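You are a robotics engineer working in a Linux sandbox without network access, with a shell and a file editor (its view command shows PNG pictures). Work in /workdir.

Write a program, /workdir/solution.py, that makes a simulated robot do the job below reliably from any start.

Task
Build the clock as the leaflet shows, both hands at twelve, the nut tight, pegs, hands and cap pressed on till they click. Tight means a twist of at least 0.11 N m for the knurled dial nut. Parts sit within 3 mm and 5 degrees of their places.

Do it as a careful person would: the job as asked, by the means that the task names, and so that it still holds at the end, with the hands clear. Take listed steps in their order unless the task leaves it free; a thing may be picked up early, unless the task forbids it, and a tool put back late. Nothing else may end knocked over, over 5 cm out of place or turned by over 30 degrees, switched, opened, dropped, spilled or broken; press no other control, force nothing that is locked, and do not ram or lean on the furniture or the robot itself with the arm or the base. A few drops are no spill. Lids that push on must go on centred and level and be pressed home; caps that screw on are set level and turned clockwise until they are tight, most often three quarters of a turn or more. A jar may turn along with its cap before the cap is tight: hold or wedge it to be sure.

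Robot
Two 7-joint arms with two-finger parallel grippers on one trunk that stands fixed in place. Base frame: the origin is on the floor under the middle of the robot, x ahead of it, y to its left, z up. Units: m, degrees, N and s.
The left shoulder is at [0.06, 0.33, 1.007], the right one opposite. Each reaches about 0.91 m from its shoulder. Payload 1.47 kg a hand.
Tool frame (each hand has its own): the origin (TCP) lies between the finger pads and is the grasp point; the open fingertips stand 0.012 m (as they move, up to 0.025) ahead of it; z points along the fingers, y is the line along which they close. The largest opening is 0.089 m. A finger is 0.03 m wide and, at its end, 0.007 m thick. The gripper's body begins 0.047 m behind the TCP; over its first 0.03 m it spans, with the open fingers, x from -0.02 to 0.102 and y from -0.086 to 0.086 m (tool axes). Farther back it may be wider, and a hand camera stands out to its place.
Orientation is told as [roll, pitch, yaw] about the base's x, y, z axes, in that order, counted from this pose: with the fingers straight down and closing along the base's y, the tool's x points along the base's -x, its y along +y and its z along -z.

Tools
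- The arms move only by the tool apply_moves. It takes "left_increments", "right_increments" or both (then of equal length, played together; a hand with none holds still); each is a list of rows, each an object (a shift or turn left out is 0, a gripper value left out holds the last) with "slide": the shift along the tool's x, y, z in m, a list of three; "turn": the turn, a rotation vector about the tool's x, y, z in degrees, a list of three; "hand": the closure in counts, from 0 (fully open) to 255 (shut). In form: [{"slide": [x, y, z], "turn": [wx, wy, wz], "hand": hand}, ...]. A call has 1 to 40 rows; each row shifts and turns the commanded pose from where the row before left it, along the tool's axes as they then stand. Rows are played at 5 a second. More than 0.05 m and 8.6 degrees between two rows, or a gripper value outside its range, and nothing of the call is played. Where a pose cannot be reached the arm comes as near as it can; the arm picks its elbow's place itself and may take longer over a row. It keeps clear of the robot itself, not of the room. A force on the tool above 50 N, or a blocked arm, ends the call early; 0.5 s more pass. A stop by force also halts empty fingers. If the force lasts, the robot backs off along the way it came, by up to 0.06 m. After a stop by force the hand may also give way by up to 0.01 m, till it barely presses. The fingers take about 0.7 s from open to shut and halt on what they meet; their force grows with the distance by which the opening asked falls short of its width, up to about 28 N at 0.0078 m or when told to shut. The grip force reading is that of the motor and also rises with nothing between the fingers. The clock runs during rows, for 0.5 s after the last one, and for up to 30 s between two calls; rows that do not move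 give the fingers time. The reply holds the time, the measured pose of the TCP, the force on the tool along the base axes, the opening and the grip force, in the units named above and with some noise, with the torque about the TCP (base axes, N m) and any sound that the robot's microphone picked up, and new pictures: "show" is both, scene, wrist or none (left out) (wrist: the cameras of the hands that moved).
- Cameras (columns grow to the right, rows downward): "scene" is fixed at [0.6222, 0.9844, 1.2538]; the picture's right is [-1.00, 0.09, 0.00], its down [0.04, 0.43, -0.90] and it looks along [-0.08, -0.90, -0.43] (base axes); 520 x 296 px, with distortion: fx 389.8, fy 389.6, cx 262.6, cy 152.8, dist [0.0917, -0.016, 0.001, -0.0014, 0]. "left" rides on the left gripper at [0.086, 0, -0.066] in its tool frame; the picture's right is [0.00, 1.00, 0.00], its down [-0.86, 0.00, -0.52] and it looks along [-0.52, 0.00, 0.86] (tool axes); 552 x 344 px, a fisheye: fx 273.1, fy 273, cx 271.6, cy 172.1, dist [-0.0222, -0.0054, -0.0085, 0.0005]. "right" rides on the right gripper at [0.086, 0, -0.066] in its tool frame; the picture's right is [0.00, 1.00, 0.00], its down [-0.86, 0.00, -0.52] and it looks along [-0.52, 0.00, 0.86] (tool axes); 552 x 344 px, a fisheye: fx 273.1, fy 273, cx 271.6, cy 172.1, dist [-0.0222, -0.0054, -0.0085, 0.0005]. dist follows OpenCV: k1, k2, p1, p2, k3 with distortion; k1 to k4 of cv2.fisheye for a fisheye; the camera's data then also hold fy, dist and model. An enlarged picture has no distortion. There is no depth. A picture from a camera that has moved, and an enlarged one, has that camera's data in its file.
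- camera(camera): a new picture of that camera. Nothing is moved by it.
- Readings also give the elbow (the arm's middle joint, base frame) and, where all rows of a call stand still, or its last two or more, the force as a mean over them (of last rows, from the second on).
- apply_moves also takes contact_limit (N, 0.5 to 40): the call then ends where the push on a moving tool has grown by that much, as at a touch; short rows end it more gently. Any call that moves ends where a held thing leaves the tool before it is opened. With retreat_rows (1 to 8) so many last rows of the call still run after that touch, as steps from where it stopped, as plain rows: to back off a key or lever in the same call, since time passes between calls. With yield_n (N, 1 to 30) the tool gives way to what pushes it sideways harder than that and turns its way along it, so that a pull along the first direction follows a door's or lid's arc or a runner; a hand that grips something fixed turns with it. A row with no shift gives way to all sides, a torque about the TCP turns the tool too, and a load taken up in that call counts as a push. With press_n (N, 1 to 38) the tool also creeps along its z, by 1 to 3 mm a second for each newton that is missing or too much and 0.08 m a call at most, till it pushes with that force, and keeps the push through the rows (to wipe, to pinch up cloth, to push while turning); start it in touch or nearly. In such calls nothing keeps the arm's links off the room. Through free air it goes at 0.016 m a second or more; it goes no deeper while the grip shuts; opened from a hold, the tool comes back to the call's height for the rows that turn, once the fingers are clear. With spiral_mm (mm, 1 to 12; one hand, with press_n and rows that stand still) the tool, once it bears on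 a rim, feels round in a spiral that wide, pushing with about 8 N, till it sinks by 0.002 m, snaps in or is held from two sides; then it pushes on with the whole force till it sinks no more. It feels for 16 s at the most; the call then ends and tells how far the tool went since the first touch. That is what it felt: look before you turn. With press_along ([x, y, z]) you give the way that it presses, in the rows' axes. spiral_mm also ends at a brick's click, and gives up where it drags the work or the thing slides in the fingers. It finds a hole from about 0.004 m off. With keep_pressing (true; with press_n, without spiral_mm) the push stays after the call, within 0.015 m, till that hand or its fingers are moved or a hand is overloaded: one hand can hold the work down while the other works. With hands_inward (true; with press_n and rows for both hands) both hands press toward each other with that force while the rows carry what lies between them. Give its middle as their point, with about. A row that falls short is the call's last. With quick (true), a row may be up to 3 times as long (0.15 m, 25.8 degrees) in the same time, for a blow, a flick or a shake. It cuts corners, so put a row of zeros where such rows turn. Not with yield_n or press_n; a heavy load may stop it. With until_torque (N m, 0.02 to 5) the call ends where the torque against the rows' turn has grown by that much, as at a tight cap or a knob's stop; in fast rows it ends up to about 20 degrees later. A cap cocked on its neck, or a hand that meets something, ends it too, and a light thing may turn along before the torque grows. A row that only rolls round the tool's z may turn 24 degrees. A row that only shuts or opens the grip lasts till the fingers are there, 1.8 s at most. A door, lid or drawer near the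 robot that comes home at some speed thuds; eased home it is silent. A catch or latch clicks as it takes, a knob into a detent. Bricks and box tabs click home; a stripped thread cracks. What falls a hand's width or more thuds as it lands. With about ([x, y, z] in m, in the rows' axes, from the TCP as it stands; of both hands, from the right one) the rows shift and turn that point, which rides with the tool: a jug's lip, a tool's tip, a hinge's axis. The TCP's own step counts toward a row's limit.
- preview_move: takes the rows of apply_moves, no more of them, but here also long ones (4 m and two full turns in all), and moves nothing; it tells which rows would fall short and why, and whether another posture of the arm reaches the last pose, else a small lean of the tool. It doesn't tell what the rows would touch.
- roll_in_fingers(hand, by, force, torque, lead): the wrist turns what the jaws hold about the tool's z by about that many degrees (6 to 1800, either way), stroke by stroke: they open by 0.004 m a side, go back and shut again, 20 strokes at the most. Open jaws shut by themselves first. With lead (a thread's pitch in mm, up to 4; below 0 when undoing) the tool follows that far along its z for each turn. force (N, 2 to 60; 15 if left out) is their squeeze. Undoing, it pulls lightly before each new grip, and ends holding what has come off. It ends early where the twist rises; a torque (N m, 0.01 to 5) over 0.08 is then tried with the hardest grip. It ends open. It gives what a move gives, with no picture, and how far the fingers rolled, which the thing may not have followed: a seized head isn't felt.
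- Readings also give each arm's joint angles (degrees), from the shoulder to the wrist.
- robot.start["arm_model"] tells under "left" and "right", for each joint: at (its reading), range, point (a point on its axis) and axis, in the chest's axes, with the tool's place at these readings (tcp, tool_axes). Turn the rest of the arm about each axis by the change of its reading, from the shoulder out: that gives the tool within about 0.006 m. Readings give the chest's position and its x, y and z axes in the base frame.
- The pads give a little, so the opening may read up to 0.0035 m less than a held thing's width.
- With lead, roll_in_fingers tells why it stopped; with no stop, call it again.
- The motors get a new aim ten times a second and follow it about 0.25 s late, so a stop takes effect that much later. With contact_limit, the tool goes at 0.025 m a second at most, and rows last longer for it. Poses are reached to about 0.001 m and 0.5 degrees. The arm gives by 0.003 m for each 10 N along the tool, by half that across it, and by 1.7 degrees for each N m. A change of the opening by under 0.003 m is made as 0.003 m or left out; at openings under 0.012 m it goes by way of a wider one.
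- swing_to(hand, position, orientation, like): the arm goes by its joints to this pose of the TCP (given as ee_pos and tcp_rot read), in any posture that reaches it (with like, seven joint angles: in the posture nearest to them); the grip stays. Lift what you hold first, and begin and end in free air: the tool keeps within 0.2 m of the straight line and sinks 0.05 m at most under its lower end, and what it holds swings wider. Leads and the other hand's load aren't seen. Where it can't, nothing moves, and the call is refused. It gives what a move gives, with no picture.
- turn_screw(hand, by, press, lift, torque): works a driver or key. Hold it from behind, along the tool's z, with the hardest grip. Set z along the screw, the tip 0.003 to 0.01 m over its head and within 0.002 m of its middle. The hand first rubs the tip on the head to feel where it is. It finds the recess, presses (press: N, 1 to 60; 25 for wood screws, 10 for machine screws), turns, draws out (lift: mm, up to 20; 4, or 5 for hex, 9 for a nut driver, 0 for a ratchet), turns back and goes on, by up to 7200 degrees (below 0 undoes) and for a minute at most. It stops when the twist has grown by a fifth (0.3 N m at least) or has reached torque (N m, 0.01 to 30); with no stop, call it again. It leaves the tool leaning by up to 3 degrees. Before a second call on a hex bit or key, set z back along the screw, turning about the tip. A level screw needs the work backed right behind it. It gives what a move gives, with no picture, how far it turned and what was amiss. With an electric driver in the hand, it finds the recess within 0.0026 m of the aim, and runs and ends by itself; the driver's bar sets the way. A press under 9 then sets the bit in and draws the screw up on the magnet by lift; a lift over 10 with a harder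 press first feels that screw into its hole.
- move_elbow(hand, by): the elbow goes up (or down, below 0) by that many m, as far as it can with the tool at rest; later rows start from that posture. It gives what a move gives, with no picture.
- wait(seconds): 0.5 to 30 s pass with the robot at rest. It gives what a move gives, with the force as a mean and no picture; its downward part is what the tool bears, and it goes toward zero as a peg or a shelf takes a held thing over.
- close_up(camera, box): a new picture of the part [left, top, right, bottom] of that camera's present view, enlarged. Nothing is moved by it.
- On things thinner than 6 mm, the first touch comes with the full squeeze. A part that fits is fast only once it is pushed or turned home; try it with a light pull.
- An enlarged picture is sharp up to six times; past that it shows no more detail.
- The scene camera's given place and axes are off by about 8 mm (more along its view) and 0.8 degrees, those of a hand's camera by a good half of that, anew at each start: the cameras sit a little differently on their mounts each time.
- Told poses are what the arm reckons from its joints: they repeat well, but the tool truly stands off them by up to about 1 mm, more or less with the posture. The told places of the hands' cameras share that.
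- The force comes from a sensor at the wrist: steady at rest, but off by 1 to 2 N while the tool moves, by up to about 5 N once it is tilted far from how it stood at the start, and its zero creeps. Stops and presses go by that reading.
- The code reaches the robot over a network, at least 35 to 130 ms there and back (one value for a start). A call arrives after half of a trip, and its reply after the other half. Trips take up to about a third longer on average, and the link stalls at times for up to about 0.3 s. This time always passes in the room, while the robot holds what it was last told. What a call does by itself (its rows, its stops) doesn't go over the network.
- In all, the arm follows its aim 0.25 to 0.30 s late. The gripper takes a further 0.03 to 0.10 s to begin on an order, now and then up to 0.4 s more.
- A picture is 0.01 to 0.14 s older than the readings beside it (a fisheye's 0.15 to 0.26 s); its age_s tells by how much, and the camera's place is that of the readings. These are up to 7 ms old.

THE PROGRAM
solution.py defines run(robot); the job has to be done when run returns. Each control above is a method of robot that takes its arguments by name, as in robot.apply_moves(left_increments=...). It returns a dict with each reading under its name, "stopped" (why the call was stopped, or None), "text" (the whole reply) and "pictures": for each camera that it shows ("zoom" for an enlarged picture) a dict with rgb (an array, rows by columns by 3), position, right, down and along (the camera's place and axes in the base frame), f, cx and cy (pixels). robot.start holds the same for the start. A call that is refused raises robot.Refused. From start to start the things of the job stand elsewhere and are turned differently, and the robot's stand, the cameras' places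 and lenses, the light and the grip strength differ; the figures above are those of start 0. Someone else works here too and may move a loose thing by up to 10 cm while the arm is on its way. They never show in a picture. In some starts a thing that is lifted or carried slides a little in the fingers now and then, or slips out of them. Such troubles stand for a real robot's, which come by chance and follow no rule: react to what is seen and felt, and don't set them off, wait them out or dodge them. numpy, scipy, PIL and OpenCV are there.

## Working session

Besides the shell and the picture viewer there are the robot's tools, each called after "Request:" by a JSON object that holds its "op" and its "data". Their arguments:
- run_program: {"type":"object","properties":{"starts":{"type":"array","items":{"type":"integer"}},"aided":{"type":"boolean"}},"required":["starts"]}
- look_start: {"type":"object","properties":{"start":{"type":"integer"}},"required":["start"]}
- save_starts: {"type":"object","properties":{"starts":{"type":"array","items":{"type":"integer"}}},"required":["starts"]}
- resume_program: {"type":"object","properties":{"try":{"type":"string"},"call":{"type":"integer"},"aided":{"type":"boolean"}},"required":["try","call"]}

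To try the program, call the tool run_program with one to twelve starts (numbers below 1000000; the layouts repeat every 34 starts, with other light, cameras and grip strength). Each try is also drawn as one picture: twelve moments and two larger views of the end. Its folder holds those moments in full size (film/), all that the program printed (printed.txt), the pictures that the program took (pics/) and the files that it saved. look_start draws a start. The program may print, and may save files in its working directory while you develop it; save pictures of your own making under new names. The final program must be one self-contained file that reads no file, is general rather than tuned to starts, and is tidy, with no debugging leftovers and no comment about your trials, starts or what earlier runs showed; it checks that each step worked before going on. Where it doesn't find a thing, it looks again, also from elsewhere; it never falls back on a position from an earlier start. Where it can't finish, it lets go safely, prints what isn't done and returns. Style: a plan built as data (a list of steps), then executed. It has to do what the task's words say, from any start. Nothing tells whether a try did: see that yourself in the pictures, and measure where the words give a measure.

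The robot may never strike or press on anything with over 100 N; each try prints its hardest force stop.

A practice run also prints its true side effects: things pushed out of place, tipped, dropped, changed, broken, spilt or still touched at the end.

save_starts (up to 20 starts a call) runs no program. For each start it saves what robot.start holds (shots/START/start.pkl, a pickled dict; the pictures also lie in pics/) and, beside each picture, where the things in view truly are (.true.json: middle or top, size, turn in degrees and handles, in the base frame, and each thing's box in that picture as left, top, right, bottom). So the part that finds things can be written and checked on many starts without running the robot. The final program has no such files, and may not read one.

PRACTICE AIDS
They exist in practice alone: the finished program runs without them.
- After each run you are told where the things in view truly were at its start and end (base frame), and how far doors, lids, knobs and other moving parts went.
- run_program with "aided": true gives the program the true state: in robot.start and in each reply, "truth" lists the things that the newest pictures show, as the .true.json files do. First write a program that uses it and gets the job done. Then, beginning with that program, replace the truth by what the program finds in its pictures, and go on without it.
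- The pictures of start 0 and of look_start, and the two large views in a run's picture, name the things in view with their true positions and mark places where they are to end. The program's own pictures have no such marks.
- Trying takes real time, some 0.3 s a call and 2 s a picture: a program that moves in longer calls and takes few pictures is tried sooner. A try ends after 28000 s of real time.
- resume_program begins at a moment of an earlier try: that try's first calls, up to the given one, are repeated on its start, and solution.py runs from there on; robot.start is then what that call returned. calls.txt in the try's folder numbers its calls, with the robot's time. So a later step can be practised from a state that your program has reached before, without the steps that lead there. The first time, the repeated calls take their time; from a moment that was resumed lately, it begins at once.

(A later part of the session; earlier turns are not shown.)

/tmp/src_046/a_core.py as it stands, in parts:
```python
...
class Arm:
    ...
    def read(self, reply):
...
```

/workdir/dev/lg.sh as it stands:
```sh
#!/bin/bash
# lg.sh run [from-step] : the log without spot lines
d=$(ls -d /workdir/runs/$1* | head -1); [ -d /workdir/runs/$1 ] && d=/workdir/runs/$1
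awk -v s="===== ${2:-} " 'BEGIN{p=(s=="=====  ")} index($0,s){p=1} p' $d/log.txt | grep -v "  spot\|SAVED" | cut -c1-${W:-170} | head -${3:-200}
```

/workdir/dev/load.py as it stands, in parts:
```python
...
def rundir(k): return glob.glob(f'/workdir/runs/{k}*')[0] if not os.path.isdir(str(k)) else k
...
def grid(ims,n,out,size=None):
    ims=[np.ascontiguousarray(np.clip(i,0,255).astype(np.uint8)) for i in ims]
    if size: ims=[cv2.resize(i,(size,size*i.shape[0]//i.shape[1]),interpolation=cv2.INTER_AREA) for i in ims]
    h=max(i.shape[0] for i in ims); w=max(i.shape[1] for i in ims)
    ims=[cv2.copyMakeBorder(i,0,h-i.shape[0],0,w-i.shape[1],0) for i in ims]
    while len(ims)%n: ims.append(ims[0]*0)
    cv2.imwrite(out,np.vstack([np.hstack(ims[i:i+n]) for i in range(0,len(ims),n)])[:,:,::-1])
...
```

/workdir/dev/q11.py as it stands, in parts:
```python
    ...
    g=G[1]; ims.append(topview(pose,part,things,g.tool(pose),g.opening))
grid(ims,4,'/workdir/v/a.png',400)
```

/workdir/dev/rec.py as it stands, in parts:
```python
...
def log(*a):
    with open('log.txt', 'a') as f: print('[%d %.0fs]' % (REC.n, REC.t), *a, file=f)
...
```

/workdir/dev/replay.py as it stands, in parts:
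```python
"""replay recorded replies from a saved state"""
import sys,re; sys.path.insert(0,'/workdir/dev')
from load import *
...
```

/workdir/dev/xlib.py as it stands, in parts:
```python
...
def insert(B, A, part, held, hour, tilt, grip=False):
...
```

```bash
cd /workdir && sed -n 330,602p src/a_core.py
```

```text
    for reach in reaches:
        marks, total = [], 0
        for index, (view, field, shape) in enumerate(sights):
            pieces = shape(x)
            scale = view.scale_at(pieces[0].mean(axis=0))
            size = np.ptp(view.pixels(np.vstack(pieces)), axis=0).max()
            ends, shares, normals = outline(view, pieces, max(size / 40, 2.0))
            total += len(ends)
            if len(ends):
                pixels = view.pixels(between(pieces, ends, shares)) + x[count + index] * scale * normals
                offsets, slopes = falling_edges(field, pixels, normals, max(np.ceil(reach * MM * scale), 2))
                found = slopes > np.clip(0.3 * np.percentile(slopes, 80), 0.3 * steep, steep)
                marks.append((index, view, shape, scale, ends[found], shares[found], normals[found],
                              (pixels + offsets[:, None] * normals)[found]))
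        for _ in range(3):
            miss = misses(x)
            slopes = np.column_stack([(misses(x + 1e-3 * step) - miss) / 1e-3 for step in np.diag(spread)])
            weights = 0.1 / (1 + (miss / max(1.5, 2.0 * reach)) ** 2)
            x = x - spread * np.linalg.solve(slopes.T @ (weights[:, None] * slopes) + np.eye(len(x)),
                                             slopes.T @ (weights * miss) + (x - guess) / spread)
    return x[:count], np.sum(np.abs(misses(x)) < 2.5) / max(total, 12)


# ---------------------------------------------------------------- the arms

class Linkage:
    """The joints of one arm, to choose a posture with the elbow up."""

    def __init__(self, start, side):
        model, chest = start["arm_model"][side], np.array(start["chest position"])
        self.zero, self.limits = np.radians(model["at"]), np.radians(model["range"])
        self.points = np.array(model["point"]) + chest
        self.axes = np.array([unit(axis) for axis in model["axis"]])
        self.tool = Pose(model["tcp"] + chest, np.array(model["tool_axes"]).T)
        self.sense = np.array([-1, 1, -1, 1, -1, 1, -1]) if side == "left" else np.ones(7)

    def forward(self, joints):
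        moved, points, axes = Pose(), [], []
        for point, axis, angle in zip(self.points, self.axes, joints - self.zero):
            points.append(moved(point))
            axes.append(moved.R @ axis)
            R = moved.R @ cv2.Rodrigues(axis * angle)[0]
            moved = Pose(points[-1] - R @ point, R)
        return moved @ self.tool, np.array(points), np.array(axes)

    def solve(self, goal, joints):
        for count in range(50):
            tool, points, axes = self.forward(joints)
            miss = np.r_[goal.p - tool.p, 0.3 * cv2.Rodrigues(goal.R @ tool.R.T)[0].ravel()]
            jacobian = np.vstack([np.cross(axes, tool.p - points).T, 0.3 * axes.T])
            inverse = jacobian.T @ np.linalg.inv(jacobian @ jacobian.T + 1e-4 * np.eye(6))
            step = inverse @ miss
            if count < 35:
                step -= 0.5 * joints[2] * (np.eye(7) - inverse @ jacobian)[:, 2]
            step *= min(1.0, 0.3 / max(np.abs(step).max(), 1e-9))
            joints = np.clip(joints + step, self.limits[:, 0] + 0.03, self.limits[:, 1] - 0.03)
            if np.abs(step).max() < 1e-3:
                break
        return joints, np.linalg.norm(miss)

    def posture(self, goal):
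        bearing = heading_of(goal.p - self.points[0])
        wrist = np.radians(wrap(bearing - heading_of(np.cross(UP, goal.R[:, 1]))))
        options = []
        for roll, bend in ((0, 1.0), (1.3, 0.8), (-1.3, 0.8), (0, -0.3)):
            seed = np.array([np.radians(bearing), 0.5, 0, 1.4, roll, bend,
                             np.clip(wrist - roll, -2.9, 2.9)])
            joints, miss = self.solve(goal, seed * self.sense)
            options.append((1000 * miss + 0.3 * abs(joints[4]) + abs(joints[2]), joints))
        return np.degrees(min(options, key=lambda option: option[0])[1])


class Arm:
    """One arm with its gripper and its camera."""

    def __init__(self, robot, side):
        self.robot, self.side = robot, side
        self.linkage = Linkage(robot.start, side)
        self.shoulder = self.linkage.points[0]
        self.grip, self.clicked = None, False
        self.read(robot.start)
        self.lens = {key: robot.start["pictures"][side][key] for key in ("f", "cx", "cy", "dist")}
        self.frame_size = np.array(robot.start["pictures"][side]["rgb"].shape[1::-1])
        self.told_mounts = [self.pose.inverse() @ told_pose(robot.start["pictures"][side])]
        self.mount_error, self.grey, self.shades = np.zeros(6), np.ones(3), dict(PALETTE)

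    def read(self, reply):
        if self.side + "_ee_pos" in reply:
            get = lambda name: np.array(reply[f"{self.side}_{name}"], float)
            turn = Rotation.from_euler("xyz", get("tcp_rot"), degrees=True).as_matrix()
            self.pose = Pose(get("ee_pos"), turn @ FINGERS_DOWN)
            self.force, self.moment = get("force"), get("moment")
            self.opening, self.squeeze = float(get("opening")), float(get("grasp_force"))
            self.joints = get("joint angles")
        self.clicked |= "snap" in reply["text"] or "click" in reply["text"]
        return reply

    # -- reach

    def stretch(self, pose):
        """The distance from the shoulder to the wrist; the straight arm measures 0.649 m."""
        z = pose.R[:, 2]
        d = pose.p - 0.247 * z - self.shoulder
        return np.hypot(d @ z, np.linalg.norm(d - (d @ z) * z) - 0.076)

    def reaches(self, pose):
        return 0.25 < self.stretch(pose) < 0.632

    def can_take(self, pose):
        """Whether the joints allow the pose; slower to tell than the reach."""
        tool = self.linkage.forward(np.radians(self.linkage.posture(pose)))[0]
        return np.linalg.norm(tool.p - pose.p) < MM and np.linalg.norm(tool.turn_to(pose)) < 0.5

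    def bearing(self, point):
        return heading_of(point - self.shoulder)

    # -- motion

    def swing(self, goal, floor):
        """Goes by the joints, elbow up, to a pose over the goal, with the hand above the floor all the way."""
        boxes = hand_boxes(self.opening)
        for spare in np.arange(0.01, 0.2, 0.02):
            if lowest(self.pose, boxes) < floor + spare - 0.005:
                self.shift((floor + spare - lowest(self.pose, boxes)) * UP, step=0.025, rest=0)
            end = goal + max(0.0, floor + spare - lowest(goal, boxes)) * UP
            joints = self.linkage.posture(end)
            if all(lowest(self.linkage.forward(np.radians(angles))[0], boxes) > floor - 0.005
                   for angles in np.linspace(self.joints, joints, 12)):
                break
        stride = 160
        for _ in range(10):
            strides = np.ceil(np.abs(joints - self.joints).max() / stride)
            try:
                if strides <= 1:
                    return self.swing_to(end, joints)
                nearer = self.joints + (joints - self.joints) / strides
                self.swing_to(self.linkage.forward(np.radians(nearer))[0], nearer)
                stride = 160
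            except self.robot.Refused:                 # a sharply bent wrist has to unfold a little first
                stride = 25
        raise Trouble(f"the {self.side} arm finds no way")

    def swing_to(self, pose, joints):
        turn = Rotation.from_matrix(pose.R @ FINGERS_DOWN).as_euler("xyz", degrees=True)
        return self.checked(self.robot.swing_to(hand=self.side, position=pose.p.tolist(),
                                                orientation=turn.tolist(), like=joints.tolist()))

    def rows(self, poses, step, sweep):
        rows, last = [], self.pose
        for pose in poses:
            shift, turn = pose.p - last.p, last.turn_to(pose)
            count = int(max(1, np.ceil(np.linalg.norm(shift) / step),
                            np.ceil(np.linalg.norm(turn) / sweep)))
            axes = last.R
            for _ in range(count):
                rows.append({"slide": (shift @ axes / count).tolist(), "turn": (turn / count).tolist()})
                axes = axes @ Rotation.from_rotvec(turn / count, degrees=True).as_matrix()
            last = pose
        return rows

    def checked(self, reply, may_stop=False):
        self.read(reply)
        if "out of reach" in reply["text"]:
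            raise Trouble(f"the {self.side} arm falls short")
        if reply["stopped"] and not (may_stop and "asked" in reply["stopped"]):
            raise Trouble(reply["stopped"])
        return reply

    def play(self, rows, **options):
        for first in range(0, len(rows), 40):
            reply = self.robot.apply_moves(**{self.side + "_increments": rows[first:first + 40]}, **options)
            if self.checked(reply, may_stop=bool(options))["stopped"]:
                break
        return reply

    def move(self, *poses, step=0.04, sweep=8.0, opening=None, rest=1, **options):
        """Goes through the poses in straight lines and returns the reply."""
        rows = self.rows(poses, step, sweep) + [{"slide": [0, 0, 0]} for _ in range(rest)]
        if opening is not None:
            rows[0]["hand"] = self.counts(opening)
        return self.play(rows, **options)

    def shift(self, by, **options):
        return self.move(self.pose + by, **options)

    def settle(self, pose, within=0.25 * MM, tries=7):
        """Repeats a small move until the measured pose is the wanted one; height matters less."""
        for count in range(tries):
            miss = (pose.p - self.pose.p) * [1, 1, 0.5]
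            if (np.linalg.norm(miss) < within * (1 + 0.1 * count)
                    and np.linalg.norm(self.pose.turn_to(pose)) < 0.45):
                break
            share = 0.6 if np.linalg.norm(miss) < MM else 1.0
            turn = np.radians(self.pose.turn_to(pose))
            self.move(self.pose.nudged(share * np.r_[self.pose.local(pose.p), turn]), step=0.005)

    def lower(self, goal, limit=2.5, step=1.5 * MM):
        """Goes down to the goal or to a touch; returns how far above the goal it ended."""
        self.move(goal, step=step, contact_limit=limit)
        return self.pose.p[2] - goal.p[2]

    def rise(self, height):
        self.move(self.pose + min(height, 0.015) * UP, self.pose + height * UP, step=0.01)

    def give(self, load):
        """How far the aim must lie beyond the tool for it to push straight down with this load (N)."""
        return -load * MM * (UP + 0.44 * level(self.bearing(self.pose.p)))

    def press(self, most, travel, point):
        """Pushes down in steps until a click, keeping a point of the tool from wandering; returns its way down."""
        start, spot, idle, pushed = self.pose.p, self.pose(point), self.force, np.zeros(3)
        for _ in range(24):
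            load, moved = self.force - idle, self.pose(point) - spot
            trace(round(load[2]), round(-1000 * moved[2], 1))
            if self.clicked or load[2] > most or -moved[2] > travel or np.linalg.norm(moved[:2]) > 3 * MM:
                break
            step = self.give(3.0) + (0.3 * load * MM - 0.6 * moved) * [1, 1, 0]
            self.shift(step, step=1.5 * MM)
            pushed += step
        log('press', traced(), mm3(moved), self.clicked)
        with suppress(Trouble):                        # a part that sits fast may hold the hand back
            self.shift(self.pose.p - start - pushed, step=6 * MM)
        return -moved[2]

    @staticmethod
    def counts(opening):
        return int(np.clip(round(255 * (1 - opening / WIDEST)), 0, 255))

    def holds(self):
        """Whether the fingers still squeeze something of the gripped part's width; rubber is too soft to feel."""
        width, felt = self.grip.width, self.squeeze > 3 or self.grip.part.soft
        return felt and max(0.5 * width, width - 6 * MM) < self.opening < width + 3 * MM

    def jaws(self, opening, rest=1):
        return self.play([{"hand": self.counts(opening)}] + [{"slide": [0, 0, 0]}] * rest)

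    # -- sight

    @property
    def told_mount(self):
        return Pose(np.mean([mount.p for mount in self.told_mounts], axis=0),
                    Rotation.from_matrix([mount.R for mount in self.told_mounts]).mean().as_matrix())

    @property
    def mount(self):
        """The camera's place on the tool."""
        return self.told_mount.nudged(self.mount_error)

    def picture(self, point, radius):
        """An enlarged picture of a ball about a point that is given in the tool's frame."""
        d = self.mount.local(point)
        off_axis = np.arctan2(np.hypot(d[0], d[1]), d[2])
        bent = off_axis * (1 + np.polyval(np.r_[self.lens["dist"][::-1], 0], off_axis ** 2))
        middle = [self.lens["cx"], self.lens["cy"]] + self.lens["f"] * bent * unit(d[:2] + 1e-9)
        half = np.clip(self.lens["f"] * np.arctan2(radius, np.linalg.norm(d)), 40, 171)
        middle = np.clip(middle, half, self.frame_size - half)
        reply = self.robot.close_up(camera=self.side, box=np.r_[middle - half, middle + half].tolist())
        return reply["pictures"]["zoom"]

    def view(self, point, radius):
        picture = self.picture(self.pose.local(point), radius)
        return View(picture, told_pose(picture).nudged(self.mount_error), self.grey,
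                    [(self.pose, self.opening)], self.shades)

    def hand_view(self, point, radius):
        """Like view, with the point and the result in the tool's frame."""
        return View(self.picture(point, radius), self.mount, self.grey, [(Pose(), self.opening)], self.shades)

    def aim(self, point, distance, heading, tilt=25.0, above=10.0, aside=0.0):
        """A pose that shows the point from this distance, so many degrees off the camera's axis."""
        R, mount = lean(heading, tilt), self.mount
        sight = mount.R @ spin([1, 0, 0], above) @ spin([0, 1, 0], aside) @ UP
        return Pose(point - R @ (mount.p + distance * sight), R)
```

```bash
cd /workdir && cat > /tmp/m.py <<'E'
import sys,re; sys.path.insert(0,'/workdir/dev')
from load import *
ims=[]
for run,n in [('046_start45',1218),('046_start53',1469),('046_start38',1618),('046_start36',1398),('043_start8',1531),('046_start44',1464)]:
    f=glob.glob(rundir(run)+'/d%04d_sits.jpg'%n)[0]
    im=cv2.imread(f)[:,:,::-1].copy(); cv2.putText(im,run,(4,22),0,0.8,(255,255,0),2); ims.append(im)
grid(ims,3,'/workdir/v/a.png',420)
E
python /tmp/m.py
```

```text
(no output)
```

View /workdir/v/a.png

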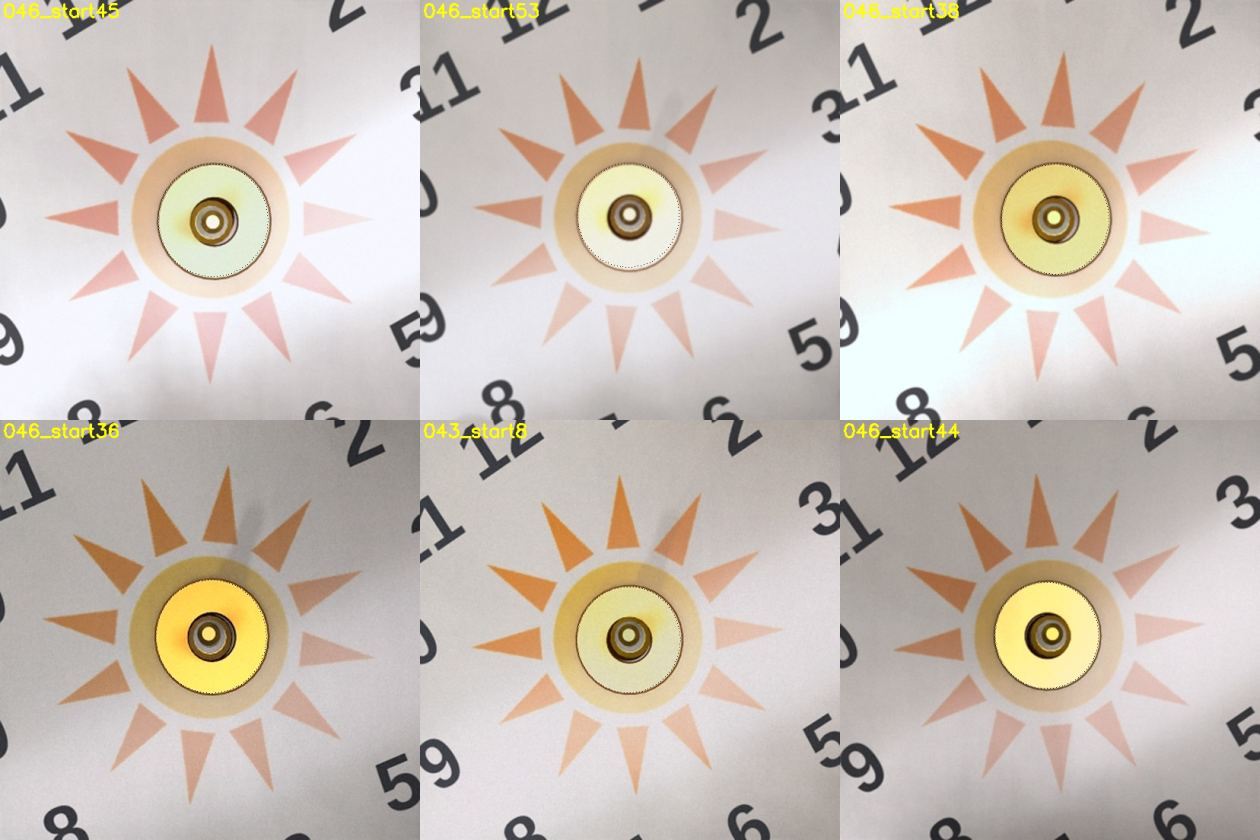

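```bash
cd /workdir && cat > dev/q13.py <<'E'
"""first 'sits' / 'shaft' per step over runs"""
import sys,re,glob,collections
S=collections.defaultdict(list)
for d in sorted(sum([glob.glob('/workdir/runs/%s_*'%p) for p in sys.argv[2:]],[])):
    try: L=open(d+'/log.txt').read().split('\n')
    except Exception: continue
    k=None
    for l in L:
        m=re.search(r'===== (\d+)',l)
        if m: k=int(m.group(1)); first=True
        if first and '] '+sys.argv[1] in l:
            t=l.split(')')[-1].split(']')[-1].split()
            if t: S[6 if 6<=k<18 else k].append((tuple(map(float,t)),d.split('/')[-1].replace('_start','/')))
            first=False
for k in sorted(S): print(k,len(S[k]),[(a,b) for a,b in sorted(S[k])[:9]])
E
python dev/q13.py sits 042 043 044 046; echo; python dev/q13.py shaft 042 043 044 046; echo;  python dev/q13.py "in hand" 042 043 044 046; W=150 dev/lg.sh 046_start49 4 14; W=150 dev/lg.sh 046_start52 4 14
```

```text
2 6 [((0.0, -0.1), '042/9'), ((0.57, 60.1), '042/4'), ((0.62, 49.3), '042/6'), ((0.64, 57.7), '042/7'), ((0.65, 41.5), '042/12'), ((0.68, 39.1), '042/8')]
3 41 [((0.0, -0.2), '043/14'), ((0.0, 0.1), '044/15'), ((0.0, 0.1), '046/36'), ((0.0, 0.5), '042/12'), ((0.0, 0.6), '042/6'), ((0.01, -0.2), '043/2'), ((0.01, 0.0), '043/16'), ((0.01, 0.0), '046/49'), ((0.02, 0.1), '044/16')]
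4 33 [((0.0, 0.2), '046/49'), ((0.0, 0.2), '046/53'), ((0.0, 0.3), '043/13'), ((0.0, 0.4), '043/15'), ((0.0, 0.4), '044/16'), ((0.01, 0.6), '044/19'), ((0.17, 39.2), '044/4'), ((0.23, 33.6), '046/52'), ((0.29, 40.9), '044/11')]
5 6 [((0.0, 0.0), '042/4'), ((0.0, 0.0), '042/6'), ((0.05, 1.4), '042/8'), ((0.62, 11.5), '042/9'), ((0.62, 12.1), '042/12'), ((0.66, 19.0), '042/7')]
6 258 [((0.0, -0.8), '042/9'), ((0.0, 0.0), '042/12'), ((0.0, 0.0), '042/9'), ((0.0, 0.0), '043/10'), ((0.0, 0.0), '043/13'), ((0.0, 0.0), '043/14'), ((0.0, 0.0), '043/15'), ((0.0, 0.0), '043/16'), ((0.0, 0.0), '043/17')]
18 17 [((0.05, -0.4), '046/53'), ((0.25, -0.8), '046/45'), ((0.96, -1.7), '043/8'), ((1.0, 5.5), '046/38'), ((1.0, 7.4), '043/12'), ((1.0, 9.0), '046/44'), ((1.0, 10.0), '046/35'), ((1.0, 10.3), '044/6'), ((1.0, 10.8), '044/3')]
19 15 [((0.84, 1.0), '043/8'), ((0.9, 5.5), '046/38'), ((0.96, 21.9), '046/39'), ((0.97, 15.4), '046/48'), ((0.97, 20.8), '046/34'), ((0.98, 18.8), '043/17'), ((0.98, 21.2), '046/36'), ((0.99, 13.3), '043/12'), ((0.99, 60.7), '042/7')]
20 14 [((0.48, 25.4), '046/38'), ((0.8, 36.7), '046/35'), ((0.8, 42.1), '046/44'), ((0.83, 49.9), '046/39'), ((0.84, 54.4), '046/36'), ((0.85, 54.5), '043/17'), ((0.89, 52.4), '043/12'), ((0.89, 66.7), '044/13'), ((0.9, 66.9), '044/6')]
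21 14 [((0.93, 74.7), '046/35'), ((0.94, 83.0), '044/6'), ((0.94, 83.8), '046/34'), ((0.95, 73.8), '044/3'), ((0.95, 75.5), '046/48'), ((0.95, 78.2), '043/8'), ((0.95, 85.2), '046/39'), ((0.96, 70.9), '043/12'), ((0.97, 73.2), '046/44')]
22 13 [((1.0, 0.8), '046/44'), ((1.0, 3.1), '043/12'), ((1.0, 5.9), '046/36'), ((1.0, 6.2), '044/3'), ((1.0, 6.3), '046/38'), ((1.0, 10.5), '044/13'), ((1.0, 10.9), '046/35'), ((1.0, 15.2), '043/8'), ((1.0, 15.7), '046/48')]

3 6 [((0.52,), '042/6'), ((0.52,), '042/7'), ((0.54,), '042/9'), ((0.57,), '042/4'), ((0.57,), '042/8'), ((0.61,), '042/12')]
4 33 [((0.56,), '046/52'), ((0.57,), '044/10'), ((0.58,), '043/10'), ((0.58,), '043/4'), ((0.58,), '046/50'), ((0.6,), '046/49'), ((0.6,), '046/53'), ((0.61,), '043/17'), ((0.61,), '046/36')]
6 2 [((1.0,), '042/7'), ((1.0,), '042/9')]
18 17 [((0.48,), '046/39'), ((0.58,), '046/36'), ((0.59,), '046/34'), ((0.6,), '043/12'), ((0.64,), '046/38'), ((0.64,), '046/50'), ((0.66,), '046/45'), ((0.68,), '046/53'), ((0.69,), '046/48')]
19 14 [((0.69,), '044/13'), ((0.72,), '046/38'), ((0.73,), '043/8'), ((0.75,), '043/17'), ((0.76,), '046/34'), ((0.77,), '046/44'), ((0.8,), '043/12'), ((0.8,), '044/6'), ((0.82,), '042/7')]
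20 14 [((0.41,), '046/39'), ((0.58,), '043/8'), ((0.61,), '046/38'), ((0.62,), '043/12'), ((0.67,), '046/34'), ((0.71,), '044/6'), ((0.71,), '046/48'), ((0.73,), '046/35'), ((0.76,), '046/44')]
21 14 [((0.45,), '046/38'), ((0.8,), '046/36'), ((0.85,), '044/6'), ((0.88,), '046/35'), ((0.88,), '046/44'), ((0.92,), '043/8'), ((0.96,), '044/13'), ((0.97,), '043/12'), ((0.97,), '046/34')]
22 13 [((1.0,), '043/12'), ((1.0,), '043/17'), ((1.0,), '043/8'), ((1.0,), '044/13'), ((1.0,), '044/3'), ((1.0,), '044/6'), ((1.0,), '046/34'), ((1.0,), '046/35'), ((1.0,), '046/36')]

2 6 [((0.68,), '042/7'), ((0.68,), '042/8'), ((0.71,), '042/4'), ((0.72,), '042/12'), ((0.72,), '042/6'), ((0.73,), '042/9')]
3 33 [((0.53,), '044/2'), ((0.58,), '046/36'), ((0.63,), '044/13'), ((0.64,), '043/14'), ((0.64,), '046/53'), ((0.65,), '046/44'), ((0.65,), '046/52'), ((0.66,), '043/17'), ((0.66,), '044/16')]
5 6 [((0.89,), '042/9'), ((0.95,), '042/12'), ((0.99,), '042/8'), ((1.0,), '042/4'), ((1.0,), '042/6'), ((1.0,), '042/7')]
6 253 [((0.38,), '042/12'), ((0.64,), '046/39'), ((0.66,), '042/9'), ((0.69,), '042/7'), ((0.69,), '043/10'), ((0.71,), '042/9'), ((0.73,), '042/7'), ((0.74,), '043/12'), ((0.74,), '046/53')]
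18 17 [((0.76,), '042/7'), ((0.89,), '044/3'), ((0.96,), '043/12'), ((0.98,), '046/38'), ((0.98,), '046/45'), ((0.99,), '046/53'), ((1.0,), '043/17'), ((1.0,), '043/8'), ((1.0,), '044/13')]
19 14 [((0.68,), '043/17'), ((0.69,), '046/48'), ((0.71,), '043/12'), ((0.71,), '043/8'), ((0.71,), '046/38'), ((0.74,), '044/13'), ((0.74,), '046/36'), ((0.76,), '046/34'), ((0.82,), '044/6')]
20 14 [((0.32,), '046/38'), ((0.85,), '042/7'), ((0.91,), '044/6'), ((0.91,), '046/36'), ((0.91,), '046/44'), ((0.92,), '046/35'), ((0.93,), '043/17'), ((0.93,), '046/34'), ((0.93,), '046/39')]
21 14 [((0.71,), '042/7'), ((0.87,), '044/6'), ((0.9,), '043/17'), ((0.9,), '046/48'), ((0.91,), '043/12'), ((0.91,), '046/34'), ((0.91,), '046/35'), ((0.91,), '046/38'), ((0.92,), '044/13')]
22 13 [((0.69,), '043/8'), ((0.86,), '043/17'), ((0.91,), '046/34'), ((0.92,), '046/44'), ((0.93,), '046/38'), ((0.94,), '044/3'), ((0.94,), '044/6'), ((0.95,), '046/36'), ((0.96,), '046/39')]
[179 223s] ===== 4 put the rubber washer on the shaft cpu 12
[193 243s] inspect rubber washer ([593.4, 269.0, 745.5], [-0.4, 0.0, -0.2]) tilt 0 0.92 23.2
[196 247s] close [0.0, -0.2, 0.0] 1.0 w 23.6 cost 0.00 ([-13.2, 0.0, 23.3], [-164.2, 9.3, -68.0])
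[199 253s] picked [-0.7, -0.2, -0.4] w 22.7 [-0.2 -0.5  0.4] 2.8
[200 255s] weight [-0.1  0.   0.1]
[205 261s] shaft [0.1, -0.3, 0.0] 0.6
[210 270s] TROUBLE stopped in row 20 (left hand): the held thing left the tool; the commanded pose is now the measured one
[218 280s] clock left [0.2, -0.1, 0.0] -1.92
[219 280s] sits ([0.0, 0.0, 0.0], [0.0, 0.0, 0.0]) 0.0 0.2
[222 284s] shaft [-0.2, -0.4, 0.0] 0.6
[228 295s] feel [0.0, 0.0, 0.0] [0.3, 0.6, 1.3] through 8.9
[234 302s] clock left [0.1, 0.1, 0.0] -1.92
[235 302s] sits ([0.1, -0.6, 12.3], [-0.0, 0.0, -0.3]) 0.28 38.4
[235 302s] TROUBLE the part does not sit in its place
[114 143s] ===== 4 put the rubber washer on the shaft cpu 9
[128 158s] inspect rubber washer ([517.8, 340.4, 764.6], [-0.0, -0.7, 0.5]) tilt 1 0.86 26.0
[131 164s] close [0.6, -0.6, 0.0] 1.0 w 27.3 cost 0.40 ([-13.2, 0.0, 23.1], [-145.2, 51.5, -59.1])
[136 172s] picked [-0.6, 0.9, -0.9] w 25.2 [ 1.1 -0.4  0.1] 1.1
[137 173s] weight [ 0.2 -0.2 -0.1]
[140 177s] REFUSED swing_to it found no way there; nothing moved
[141 178s] REFUSED swing_to it found no way there; nothing moved
[145 185s] shaft [-0.8, -0.4, 0.0] 0.56
[151 196s] feel [0.0, 0.0, 0.0] [1.1, -0.7, 0.5] through 10.2
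[157 204s] clock left [-0.3, 0.2, 0.0] 3.43
[158 204s] sits ([-0.2, 0.4, 14.1], [0.0, 0.0, -0.1]) 0.23 33.6
[158 204s] TROUBLE the part does not sit in its place
[164 211s] clock left [0.1, -0.2, 0.0] 3.44
[165 211s] sits ([-0.1, 0.4, 14.1], [0.0, 0.0, -0.0]) 0.21 32.7
```

```bash
cd /workdir && cat > dev/pick.py <<'E'
"""pick.py cols size run:step:word[:index] ... -> v/a.png"""
import sys,re; sys.path.insert(0,'/workdir/dev')
from load import *
ims=[]
for a in sys.argv[3:]:
    run,step,word,*ix=a.split(':'); d=rundir(run.replace('/','_start'))
    marks=[(int(m.group(2)),int(m.group(1))) for m in re.finditer(r'\[(\d+) \d+s\] ===== (\d+)',open(d+'/log.txt').read())]+[(99,10**6)]
    j=[k for k,_ in marks].index(int(step)); lo,hi=marks[j][1],marks[j+1][1]
    fs=[f for f in sorted(glob.glob(d+'/d[0-9]*%s.jpg'%word)) if lo<int(os.path.basename(f)[1:5])<=hi]
    f=fs[int(ix[0]) if ix else 0]
    im=cv2.imread(f)[:,:,::-1].copy(); cv2.putText(im,run+' '+os.path.basename(f)[1:-4],(4,22),0,0.8,(255,255,0),2); ims.append(im)
grid(ims,int(sys.argv[1]),'/workdir/v/a.png',int(sys.argv[2]))
E
python dev/pick.py 4 400 046/49:4:sits:1 046/52:4:sits 044/4:4:sits 046/34:4:sits 046/39:18:shaft 046/39:20:shaft 046/38:21:shaft 046/38:20:sits 046/38:20:hand 043/8:19:sits 046/38:19:sits 046/44:22:sits
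```

```text
(no output)
```

View /workdir/v/a.png

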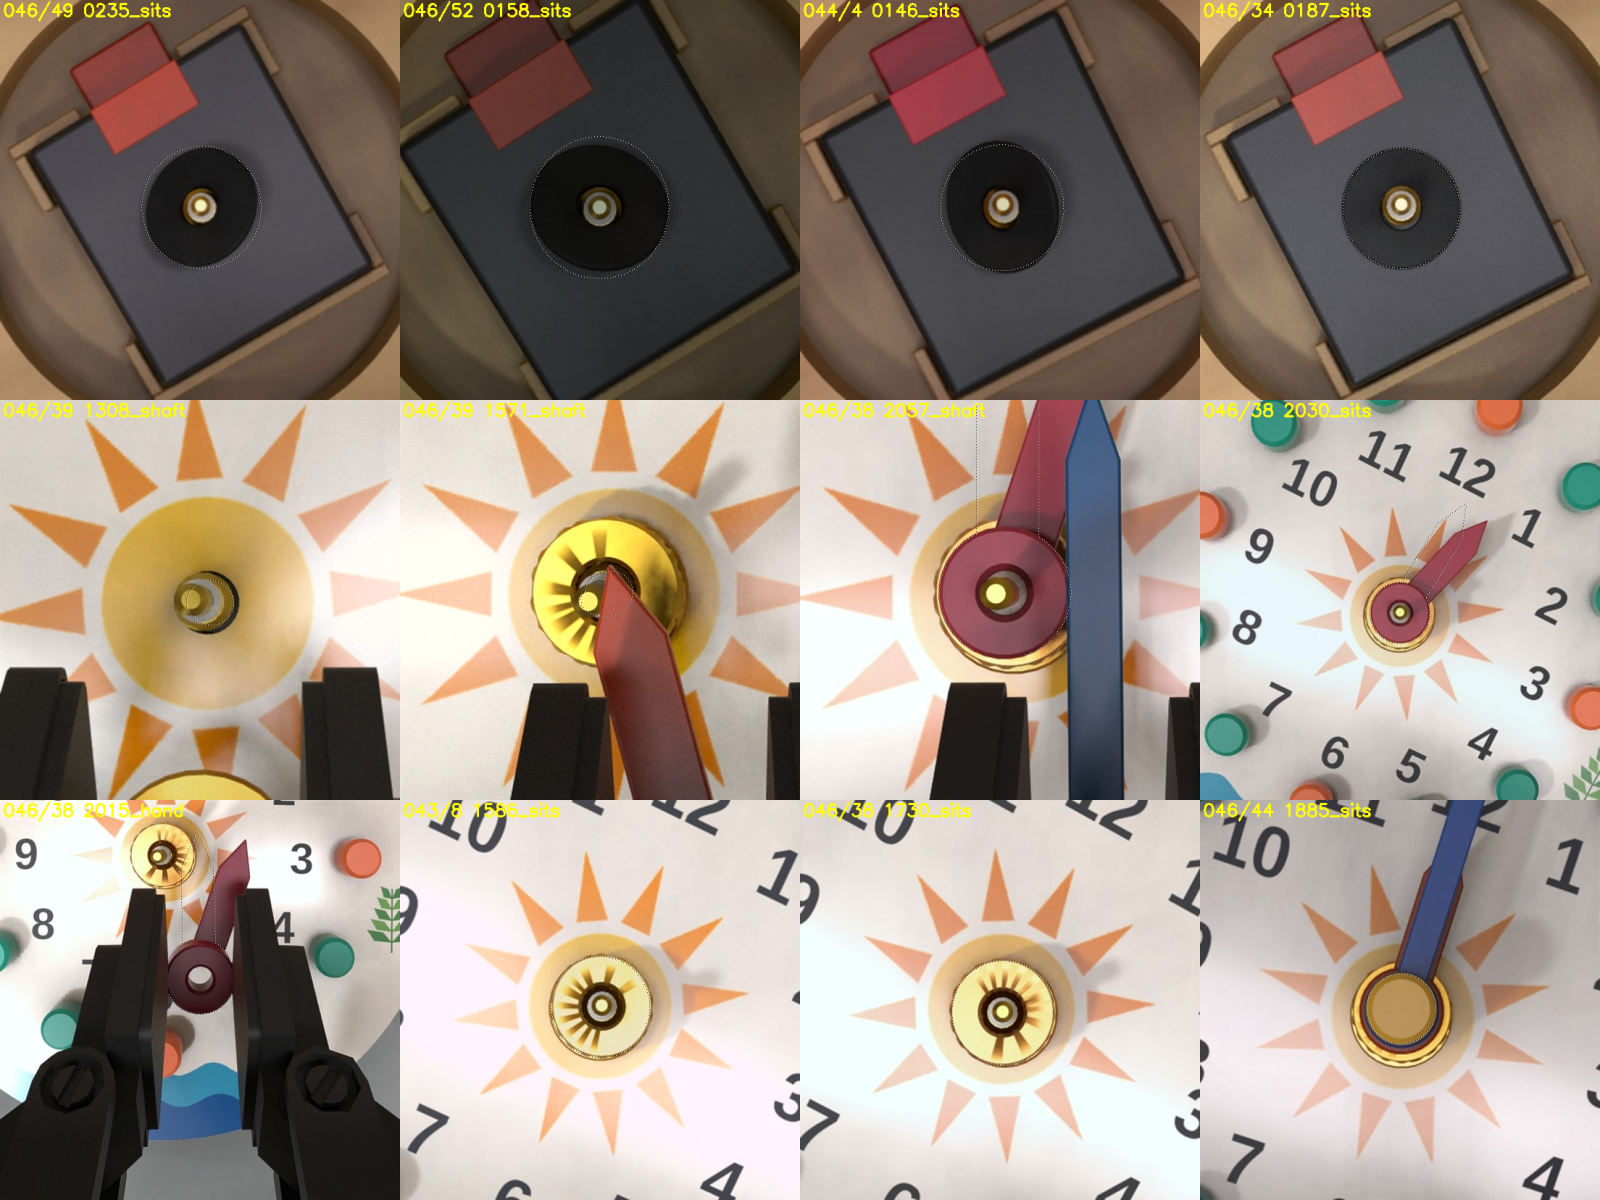

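```bash
cd /workdir && W=170 dev/lg.sh 046_start38 20 30; W=170 dev/lg.sh 046_start39 20 14;  W=150 dev/lg.sh 046_start50 19 60
```

```text
[1987 2711s] ===== 20 press the hour hand on at twelve cpu 84
[2002 2726s] inspect hour hand ([767.9, -276.8, 754.7], [0.9, 0.6, -4.7]) tilt 1 1.0 67.1
[2005 2730s] close [0.2, 0.1, 0.0] 0.98 w 16.8 cost 0.00 ([-14.5, 0.0, 26.8], [-171.9, -0.4, -50.3])
[2008 2735s] picked [0.0, 0.2, 0.1] w 16.8 [-0.2 -0.7  0.9] 27.6
[2009 2736s] weight [0.  0.1 0.2]
[2014 2742s] shaft [0.5, 0.2, 0.0] 0.61
[2015 2742s] in hand [0.3, -0.2, 0.2] [0.  0.3 1. ] 0.32
[2019 2750s] feel [0.0, 0.0, 0.0] [-0.3, -0.1, 1.4] through 5.8
[2022 2754s] press 0:-0 3:0.2 6:0.3 8:1.3 [-0.4, 0.1, -1.3] True
[2029 2762s] clock right [-0.7, 0.3, 0.0] -5.21
[2030 2762s] sits ([0.1, 0.1, -0.1], [-0.0, 0.0, -6.1]) 0.48 25.4
[2030 2762s] ===== 21 press the minute hand on at twelve cpu 85
[2044 2778s] inspect minute hand ([763.1, -336.5, 755.7], [0.6, 0.4, -4.6]) tilt 1 1.0 62.2
[2047 2781s] close [0.3, -0.1, 0.0] 1.0 w 14.3 cost 0.00 ([-14.5, 0.0, 26.8], [-172.3, -0.3, -50.1])
[2051 2787s] picked [-0.2, 0.1, 0.1] w 14.5 [-0.3 -0.7  0.6] 27.6
[2052 2789s] weight [-0.2  0.2  0.1]
[2057 2795s] shaft [0.3, -0.2, 0.0] 0.45
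[2058 2795s] in hand [0.0, -0.2, 0.0] [-0.  -0.   0.6] 0.91
[2062 2802s] feel [0.0, 0.0, 0.0] [0.4, 0.1, 2.9] through 9.5
[2067 2808s] press 0:-0 3:0.1 6:0.2 9:0.3 11:0.3 13:1 [-0.1, 0.0, -1.0] True
[2074 2817s] clock right [-0.5, -0.6, 0.0] -5.2
[2075 2817s] sits ([-0.1, 0.1, 1.3], [-0.0, -0.0, 0.0]) 0.97 78.1
[2075 2817s] ===== 22 press the cap on cpu 87
[2089 2834s] inspect cap ([785.2, -372.3, 754.0], [1.6, -0.1, -0.1]) tilt 2 0.98 19.0
[2092 2837s] close [0.2, 0.0, 0.0] 0.76 w 12.7 cost 0.00 ([-14.5, 0.0, 26.8], [-170.7, 4.2, -48.8])
[2097 2844s] picked [-0.2, -0.2, 0.7] w 12.9 [-0.3 -0.7  1.2] 28.1
[2098 2846s] weight [ 0.  -0.1  0. ]
[2103 2851s] shaft [0.2, 0.0, 0.0] 1.0
[2104 2851s] in hand [-0.5, -0.1, -0.3] [-0.4  0.7  0. ] 0.93
[2109 2858s] tip 5.8
[1543 2162s] ===== 20 press the hour hand on at twelve cpu 53
[1558 2177s] inspect hour hand ([735.0, -237.5, 750.5], [0.1, 0.4, -1.4]) tilt 0 1.0 50.3
[1561 2181s] close [-0.1, -0.1, 0.0] 1.0 w 16.6 cost 0.00 ([-14.5, 0.0, 26.8], [-172.8, -0.0, -50.2])
[1565 2187s] picked [0.0, -0.4, -0.2] w 16.9 [ 0.  -0.1  0.3] 27.6
[1566 2188s] weight [ 0.1 -0.1  0.1]
[1571 2194s] shaft [0.2, 0.0, 0.0] 0.41
[1572 2194s] in hand [0.1, 0.1, 0.1] [-0.  -0.1 14.7] 0.93
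[1575 2201s] feel [0.0, 0.0, 0.0] [-0.2, 0.9, 3.3] through 5.8
[1579 2206s] press 0:-0 1:1.1 5:2.4 8:2.6 12:3.2 [-1.1, -0.7, -3.2] True
[1586 2216s] clock right [-2.4, -0.8, 0.0] -2.75
[1587 2216s] sits ([0.3, 0.0, 0.9], [-0.0, -0.0, 0.5]) 0.83 49.9
[1587 2216s] ===== 21 press the minute hand on at twelve cpu 55
[1601 2230s] inspect minute hand ([733.5, -296.7, 750.4], [-0.0, 0.2, -1.5]) tilt 0 1.0 74.4
[1604 2233s] close [-0.3, 0.1, 0.0] 1.0 w 14.2 cost 0.00 ([-14.5, 0.0, 26.8], [172.9, -0.0, 49.9])
[1417 1898s] ===== 19 screw the nut tight cpu 56
[1445 1932s] inspect nut ([768.5, -397.1, 754.8], [0.6, -0.0, 0.1]) tilt 1 0.87 33.3
[1448 1936s] close [-0.2, 0.3, 0.0] 0.69 w 21.0 cost 0.00 ([-14.5, 0.0, 26.8], [-170.9, 8.0, -49.0])
[1451 1941s] picked [0.0, -0.1, -0.2] w 20.8 [ 1.3 -0.5 -0.5] 28.1
[1452 1943s] weight [ 0.  -0.3  0.2]
[1454 1945s] TROUBLE stopped in row 4 (right hand): the held thing left the tool; the commanded pose is now the measured one
[1462 1954s] clock right [-0.5, -0.2, 0.0] -3.79
[1463 1954s] sits ([0.8, -1.2, 0.7], [0.0, 0.0, 0.3]) 1.0 15.9
[1465 1956s] clock right [-0.1, 0.2, 0.0] -3.85
[1472 1967s] TROUBLE the nut is not in the fingers
[1481 1978s] clock right [0.2, -0.2, 0.0] -3.79
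[1482 1978s] sits ([-0.1, -0.9, 0.5], [0.0, -0.0, 0.2]) 1.0 16.3
[1484 1980s] clock right [0.0, -0.2, 0.0] -3.81
[1491 1991s] TROUBLE the nut is not in the fingers
[1500 2002s] clock right [0.1, 0.3, 0.0] -3.77
[1501 2002s] sits ([0.2, -1.0, 0.6], [0.0, 0.0, 0.0]) 1.0 16.2
[1503 2004s] clock right [0.1, -0.2, 0.0] -3.81
[1507 2012s] TROUBLE the nut is not in the fingers
[1516 2023s] clock right [-0.3, 0.3, 0.0] -3.77
[1517 2023s] sits ([0.3, -1.1, 0.6], [0.0, 0.0, 0.0]) 1.0 15.2
[1519 2025s] clock right [0.0, -0.2, 0.0] -3.84
[1523 2033s] TROUBLE the nut is not in the fingers
```

```bash
cd /workdir && W=150 dev/lg.sh 046_start38 19 70; for r in runs/046_*; do echo $r; grep -h "in hand" $r/log.txt | python -c "
import sys,re
for l in sys.stdin:
    v=[float(x) for x in re.findall(r'-?\d+\.\d*',l.split('in hand')[1])]
    if max(map(abs,v[:3]))>1.8 or max(map(abs,v[3:6]))>3 or v[6]<0.55: print('   ',l.strip())
"; done
```

```text
[1618 2144s] ===== 19 screw the nut tight cpu 78
[1646 2176s] inspect nut ([690.3, -365.8, 757.5], [-1.1, -0.8, -1.5]) tilt 1 0.67 5.8
[1657 2188s] inspect nut ([576.7, -406.9, 757.7], [0.5, -1.6, 3.5]) tilt 2 0.69 5.8
[1668 2200s] inspect nut ([639.7, -311.7, 757.7], [0.1, -1.4, 0.9]) tilt 1 0.7 5.5
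[1679 2212s] inspect nut ([635.7, -361.4, 757.7], [0.2, -1.1, 1.1]) tilt 1 0.68 5.8
[1690 2224s] inspect nut ([694.5, -316.0, 757.6], [-0.4, -0.6, 1.6]) tilt 1 0.67 5.6
[1704 2238s] inspect nut ([810.2, -474.7, 754.5], [-1.3, -0.3, -0.5]) tilt 1 0.9 23.6
[1707 2241s] close [0.3, -0.2, 0.0] 0.73 w 20.4 cost 0.00 ([-14.5, 0.0, 26.8], [-170.9, 16.1, -48.3])
[1711 2247s] picked [0.8, -0.4, -0.4] w 20.5 [-0.3 -1.   0.5] 28.6
[1712 2249s] weight [-0.1 -0.2  0.4]
[1717 2255s] shaft [-0.5, -1.0, 0.0] 0.72
[1718 2255s] in hand [-0.1, 0.0, 0.0] [ 0.1  0.8 -0.1] 0.71
[1723 2264s] feel [0.0, 0.0, 0.0] [-0.7, 0.1, 3.0] through 4.5
[1729 2272s] clock right [-0.5, -0.1, 0.0] -7.17
[1730 2272s] sits ([-0.6, -1.0, 0.8], [0.0, -0.0, 0.1]) 0.9 5.5
[1732 2274s] clock right [-0.2, 0.0, 0.0] -7.17
[1738 2288s] stroke 6 False False [ 0.14 -0.04  0.01] [1.1, -0.1, -0.2]
[1746 2304s] stroke 6 False False [0.03 0.12 0.02] [0.7, 0.5, -0.2]
[1753 2319s] stroke 6 False False [ 0.1  -0.03 -0.02] [0.9, 0.8, -0.6]
[1759 2332s] stroke 6 False False [0.07 0.08 0.02] [0.5, 1.1, -0.6]
[1767 2348s] stroke 6 False False [0.08 0.04 0.02] [0.5, 0.8, -0.1]
[1773 2362s] stroke 6 False False [0.08 0.05 0.02] [0.1, 1.1, 0.1]
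[1780 2376s] stroke 6 False False [ 0.09 -0.06  0.02] [0.6, 0.9, -0.4]
[1788 2392s] stroke 6 False False [0.06 0.09 0.02] [0.6, 1.0, -0.8]
[1794 2406s] stroke 6 False False [0.09 0.02 0.04] [0.5, 1.2, -0.7]
[1801 2420s] stroke 6 False False [0.02 0.06 0.03] [0.5, 0.9, 0.4]
[1808 2435s] stroke 6 False False [ 0.09 -0.05  0.02] [0.8, 0.9, 0.0]
[1816 2451s] stroke 6 False False [0.05 0.11 0.02] [0.1, 1.5, -0.2]
[1822 2465s] stroke 6 False False [ 0.11 -0.03  0.02] [0.8, 1.0, -0.7]
[1830 2480s] stroke 6 False False [ 0.14 -0.01  0.02] [0.2, 1.5, -0.7]
[1837 2495s] stroke 6 False False [ 0.11 -0.03  0.01] [0.3, 1.3, 0.0]
[1845 2511s] stroke 6 False False [0.11 0.   0.02] [-0.2, 1.9, 0.0]
[1852 2526s] stroke 6 False False [ 0.13 -0.03  0.03] [0.5, 1.4, -0.3]
[1860 2541s] stroke 6 False False [0.04 0.08 0.04] [0.4, 1.5, 0.1]
[1868 2557s] stroke 6 False False [0.01 0.12 0.02] [0.3, 1.6, -0.5]
[1875 2572s] stroke 6 False False [0.03 0.12 0.02] [0.7, 1.4, 0.0]
[1883 2588s] stroke 6 False False [0.09 0.03 0.04] [0.7, 1.2, -0.4]
[1891 2602s] stroke 6 True False [ 0.03 -0.02 -0.05] [0.3, 0.9, 0.3]
[1909 2622s] twists [0.08 0.06 0.02 0.   0.08]
[1909 2622s] stroke 6 False False [0.09 0.   0.09] [0.7, 1.1, -0.8]
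[1917 2631s] stroke 6 True False [ 0.11  0.05 -0.07] [-0.8, 0.4, 0.2]
[1936 2652s] twists [0.12 0.13 0.11 0.07 0.06 0.03]
[1936 2652s] stroke 6 False False [0.12 0.05 0.03] [0.0, 0.8, -0.9]
[1944 2661s] stroke 6 True False [ 0.09 -0.12 -0.06] [-0.3, -0.2, -0.3]
[1947 2664s] TROUBLE the nut does not get tight
[1955 2673s] clock right [-0.7, 1.0, 0.0] -4.7
[1956 2673s] sits ([-0.2, 0.0, 0.9], [-0.0, -0.0, 0.9]) 1.0 5.8
[1958 2675s] clock right [0.1, 0.0, 0.0] -4.61
[1966 2687s] stroke 6 True False [ 0.07 -0.02 -0.06] [-0.3, 0.3, 0.2]
[1984 2706s] twists [0.2  0.19 0.23 0.21 0.15]
[1984 2706s] stroke 6 False True [0.11 0.05 0.15] [0.7, 1.1, 0.4]
[1987 2711s] ===== 20 press the hour hand on at twelve cpu 84
[2002 2726s] inspect hour hand ([767.9, -276.8, 754.7], [0.9, 0.6, -4.7]) tilt 1 1.0 67.1
[2005 2730s] close [0.2, 0.1, 0.0] 0.98 w 16.8 cost 0.00 ([-14.5, 0.0, 26.8], [-171.9, -0.4, -50.3])
[2008 2735s] picked [0.0, 0.2, 0.1] w 16.8 [-0.2 -0.7  0.9] 27.6
[2009 2736s] weight [0.  0.1 0.2]
[2014 2742s] shaft [0.5, 0.2, 0.0] 0.61
[2015 2742s] in hand [0.3, -0.2, 0.2] [0.  0.3 1. ] 0.32
[2019 2750s] feel [0.0, 0.0, 0.0] [-0.3, -0.1, 1.4] through 5.8
[2022 2754s] press 0:-0 3:0.2 6:0.3 8:1.3 [-0.4, 0.1, -1.3] True
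[2029 2762s] clock right [-0.7, 0.3, 0.0] -5.21
[2030 2762s] sits ([0.1, 0.1, -0.1], [-0.0, 0.0, -6.1]) 0.48 25.4
[2030 2762s] ===== 21 press the minute hand on at twelve cpu 85
[2044 2778s] inspect minute hand ([763.1, -336.5, 755.7], [0.6, 0.4, -4.6]) tilt 1 1.0 62.2
[2047 2781s] close [0.3, -0.1, 0.0] 1.0 w 14.3 cost 0.00 ([-14.5, 0.0, 26.8], [-172.3, -0.3, -50.1])
[2051 2787s] picked [-0.2, 0.1, 0.1] w 14.5 [-0.3 -0.7  0.6] 27.6
[2052 2789s] weight [-0.2  0.2  0.1]
[2057 2795s] shaft [0.3, -0.2, 0.0] 0.45
[2058 2795s] in hand [0.0, -0.2, 0.0] [-0.  -0.   0.6] 0.91
[2062 2802s] feel [0.0, 0.0, 0.0] [0.4, 0.1, 2.9] through 9.5
runs/046_start34
    [731 982s] in hand [0.4, -0.2, 0.2] [ 0.1 -0.4  0. ] 0.44
    [1463 2112s] in hand [0.2, 0.1, 0.1] [-0.1  0.2 11.9] 0.93
runs/046_start35
runs/046_start36
runs/046_start38
    [261 342s] in hand [-2.1, 0.1, -0.1] [ 0.1 -0.5 -0. ] 0.98
    [2015 2742s] in hand [0.3, -0.2, 0.2] [0.  0.3 1. ] 0.32
runs/046_start39
    [1572 2194s] in hand [0.1, 0.1, 0.1] [-0.  -0.1 14.7] 0.93
    [1614 2246s] in hand [1.0, -0.1, 0.6] [ -0.   -0.5 -10.2] 0.92
runs/046_start44
runs/046_start45
runs/046_start48
runs/046_start49
runs/046_start50
runs/046_start52
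runs/046_start53
```

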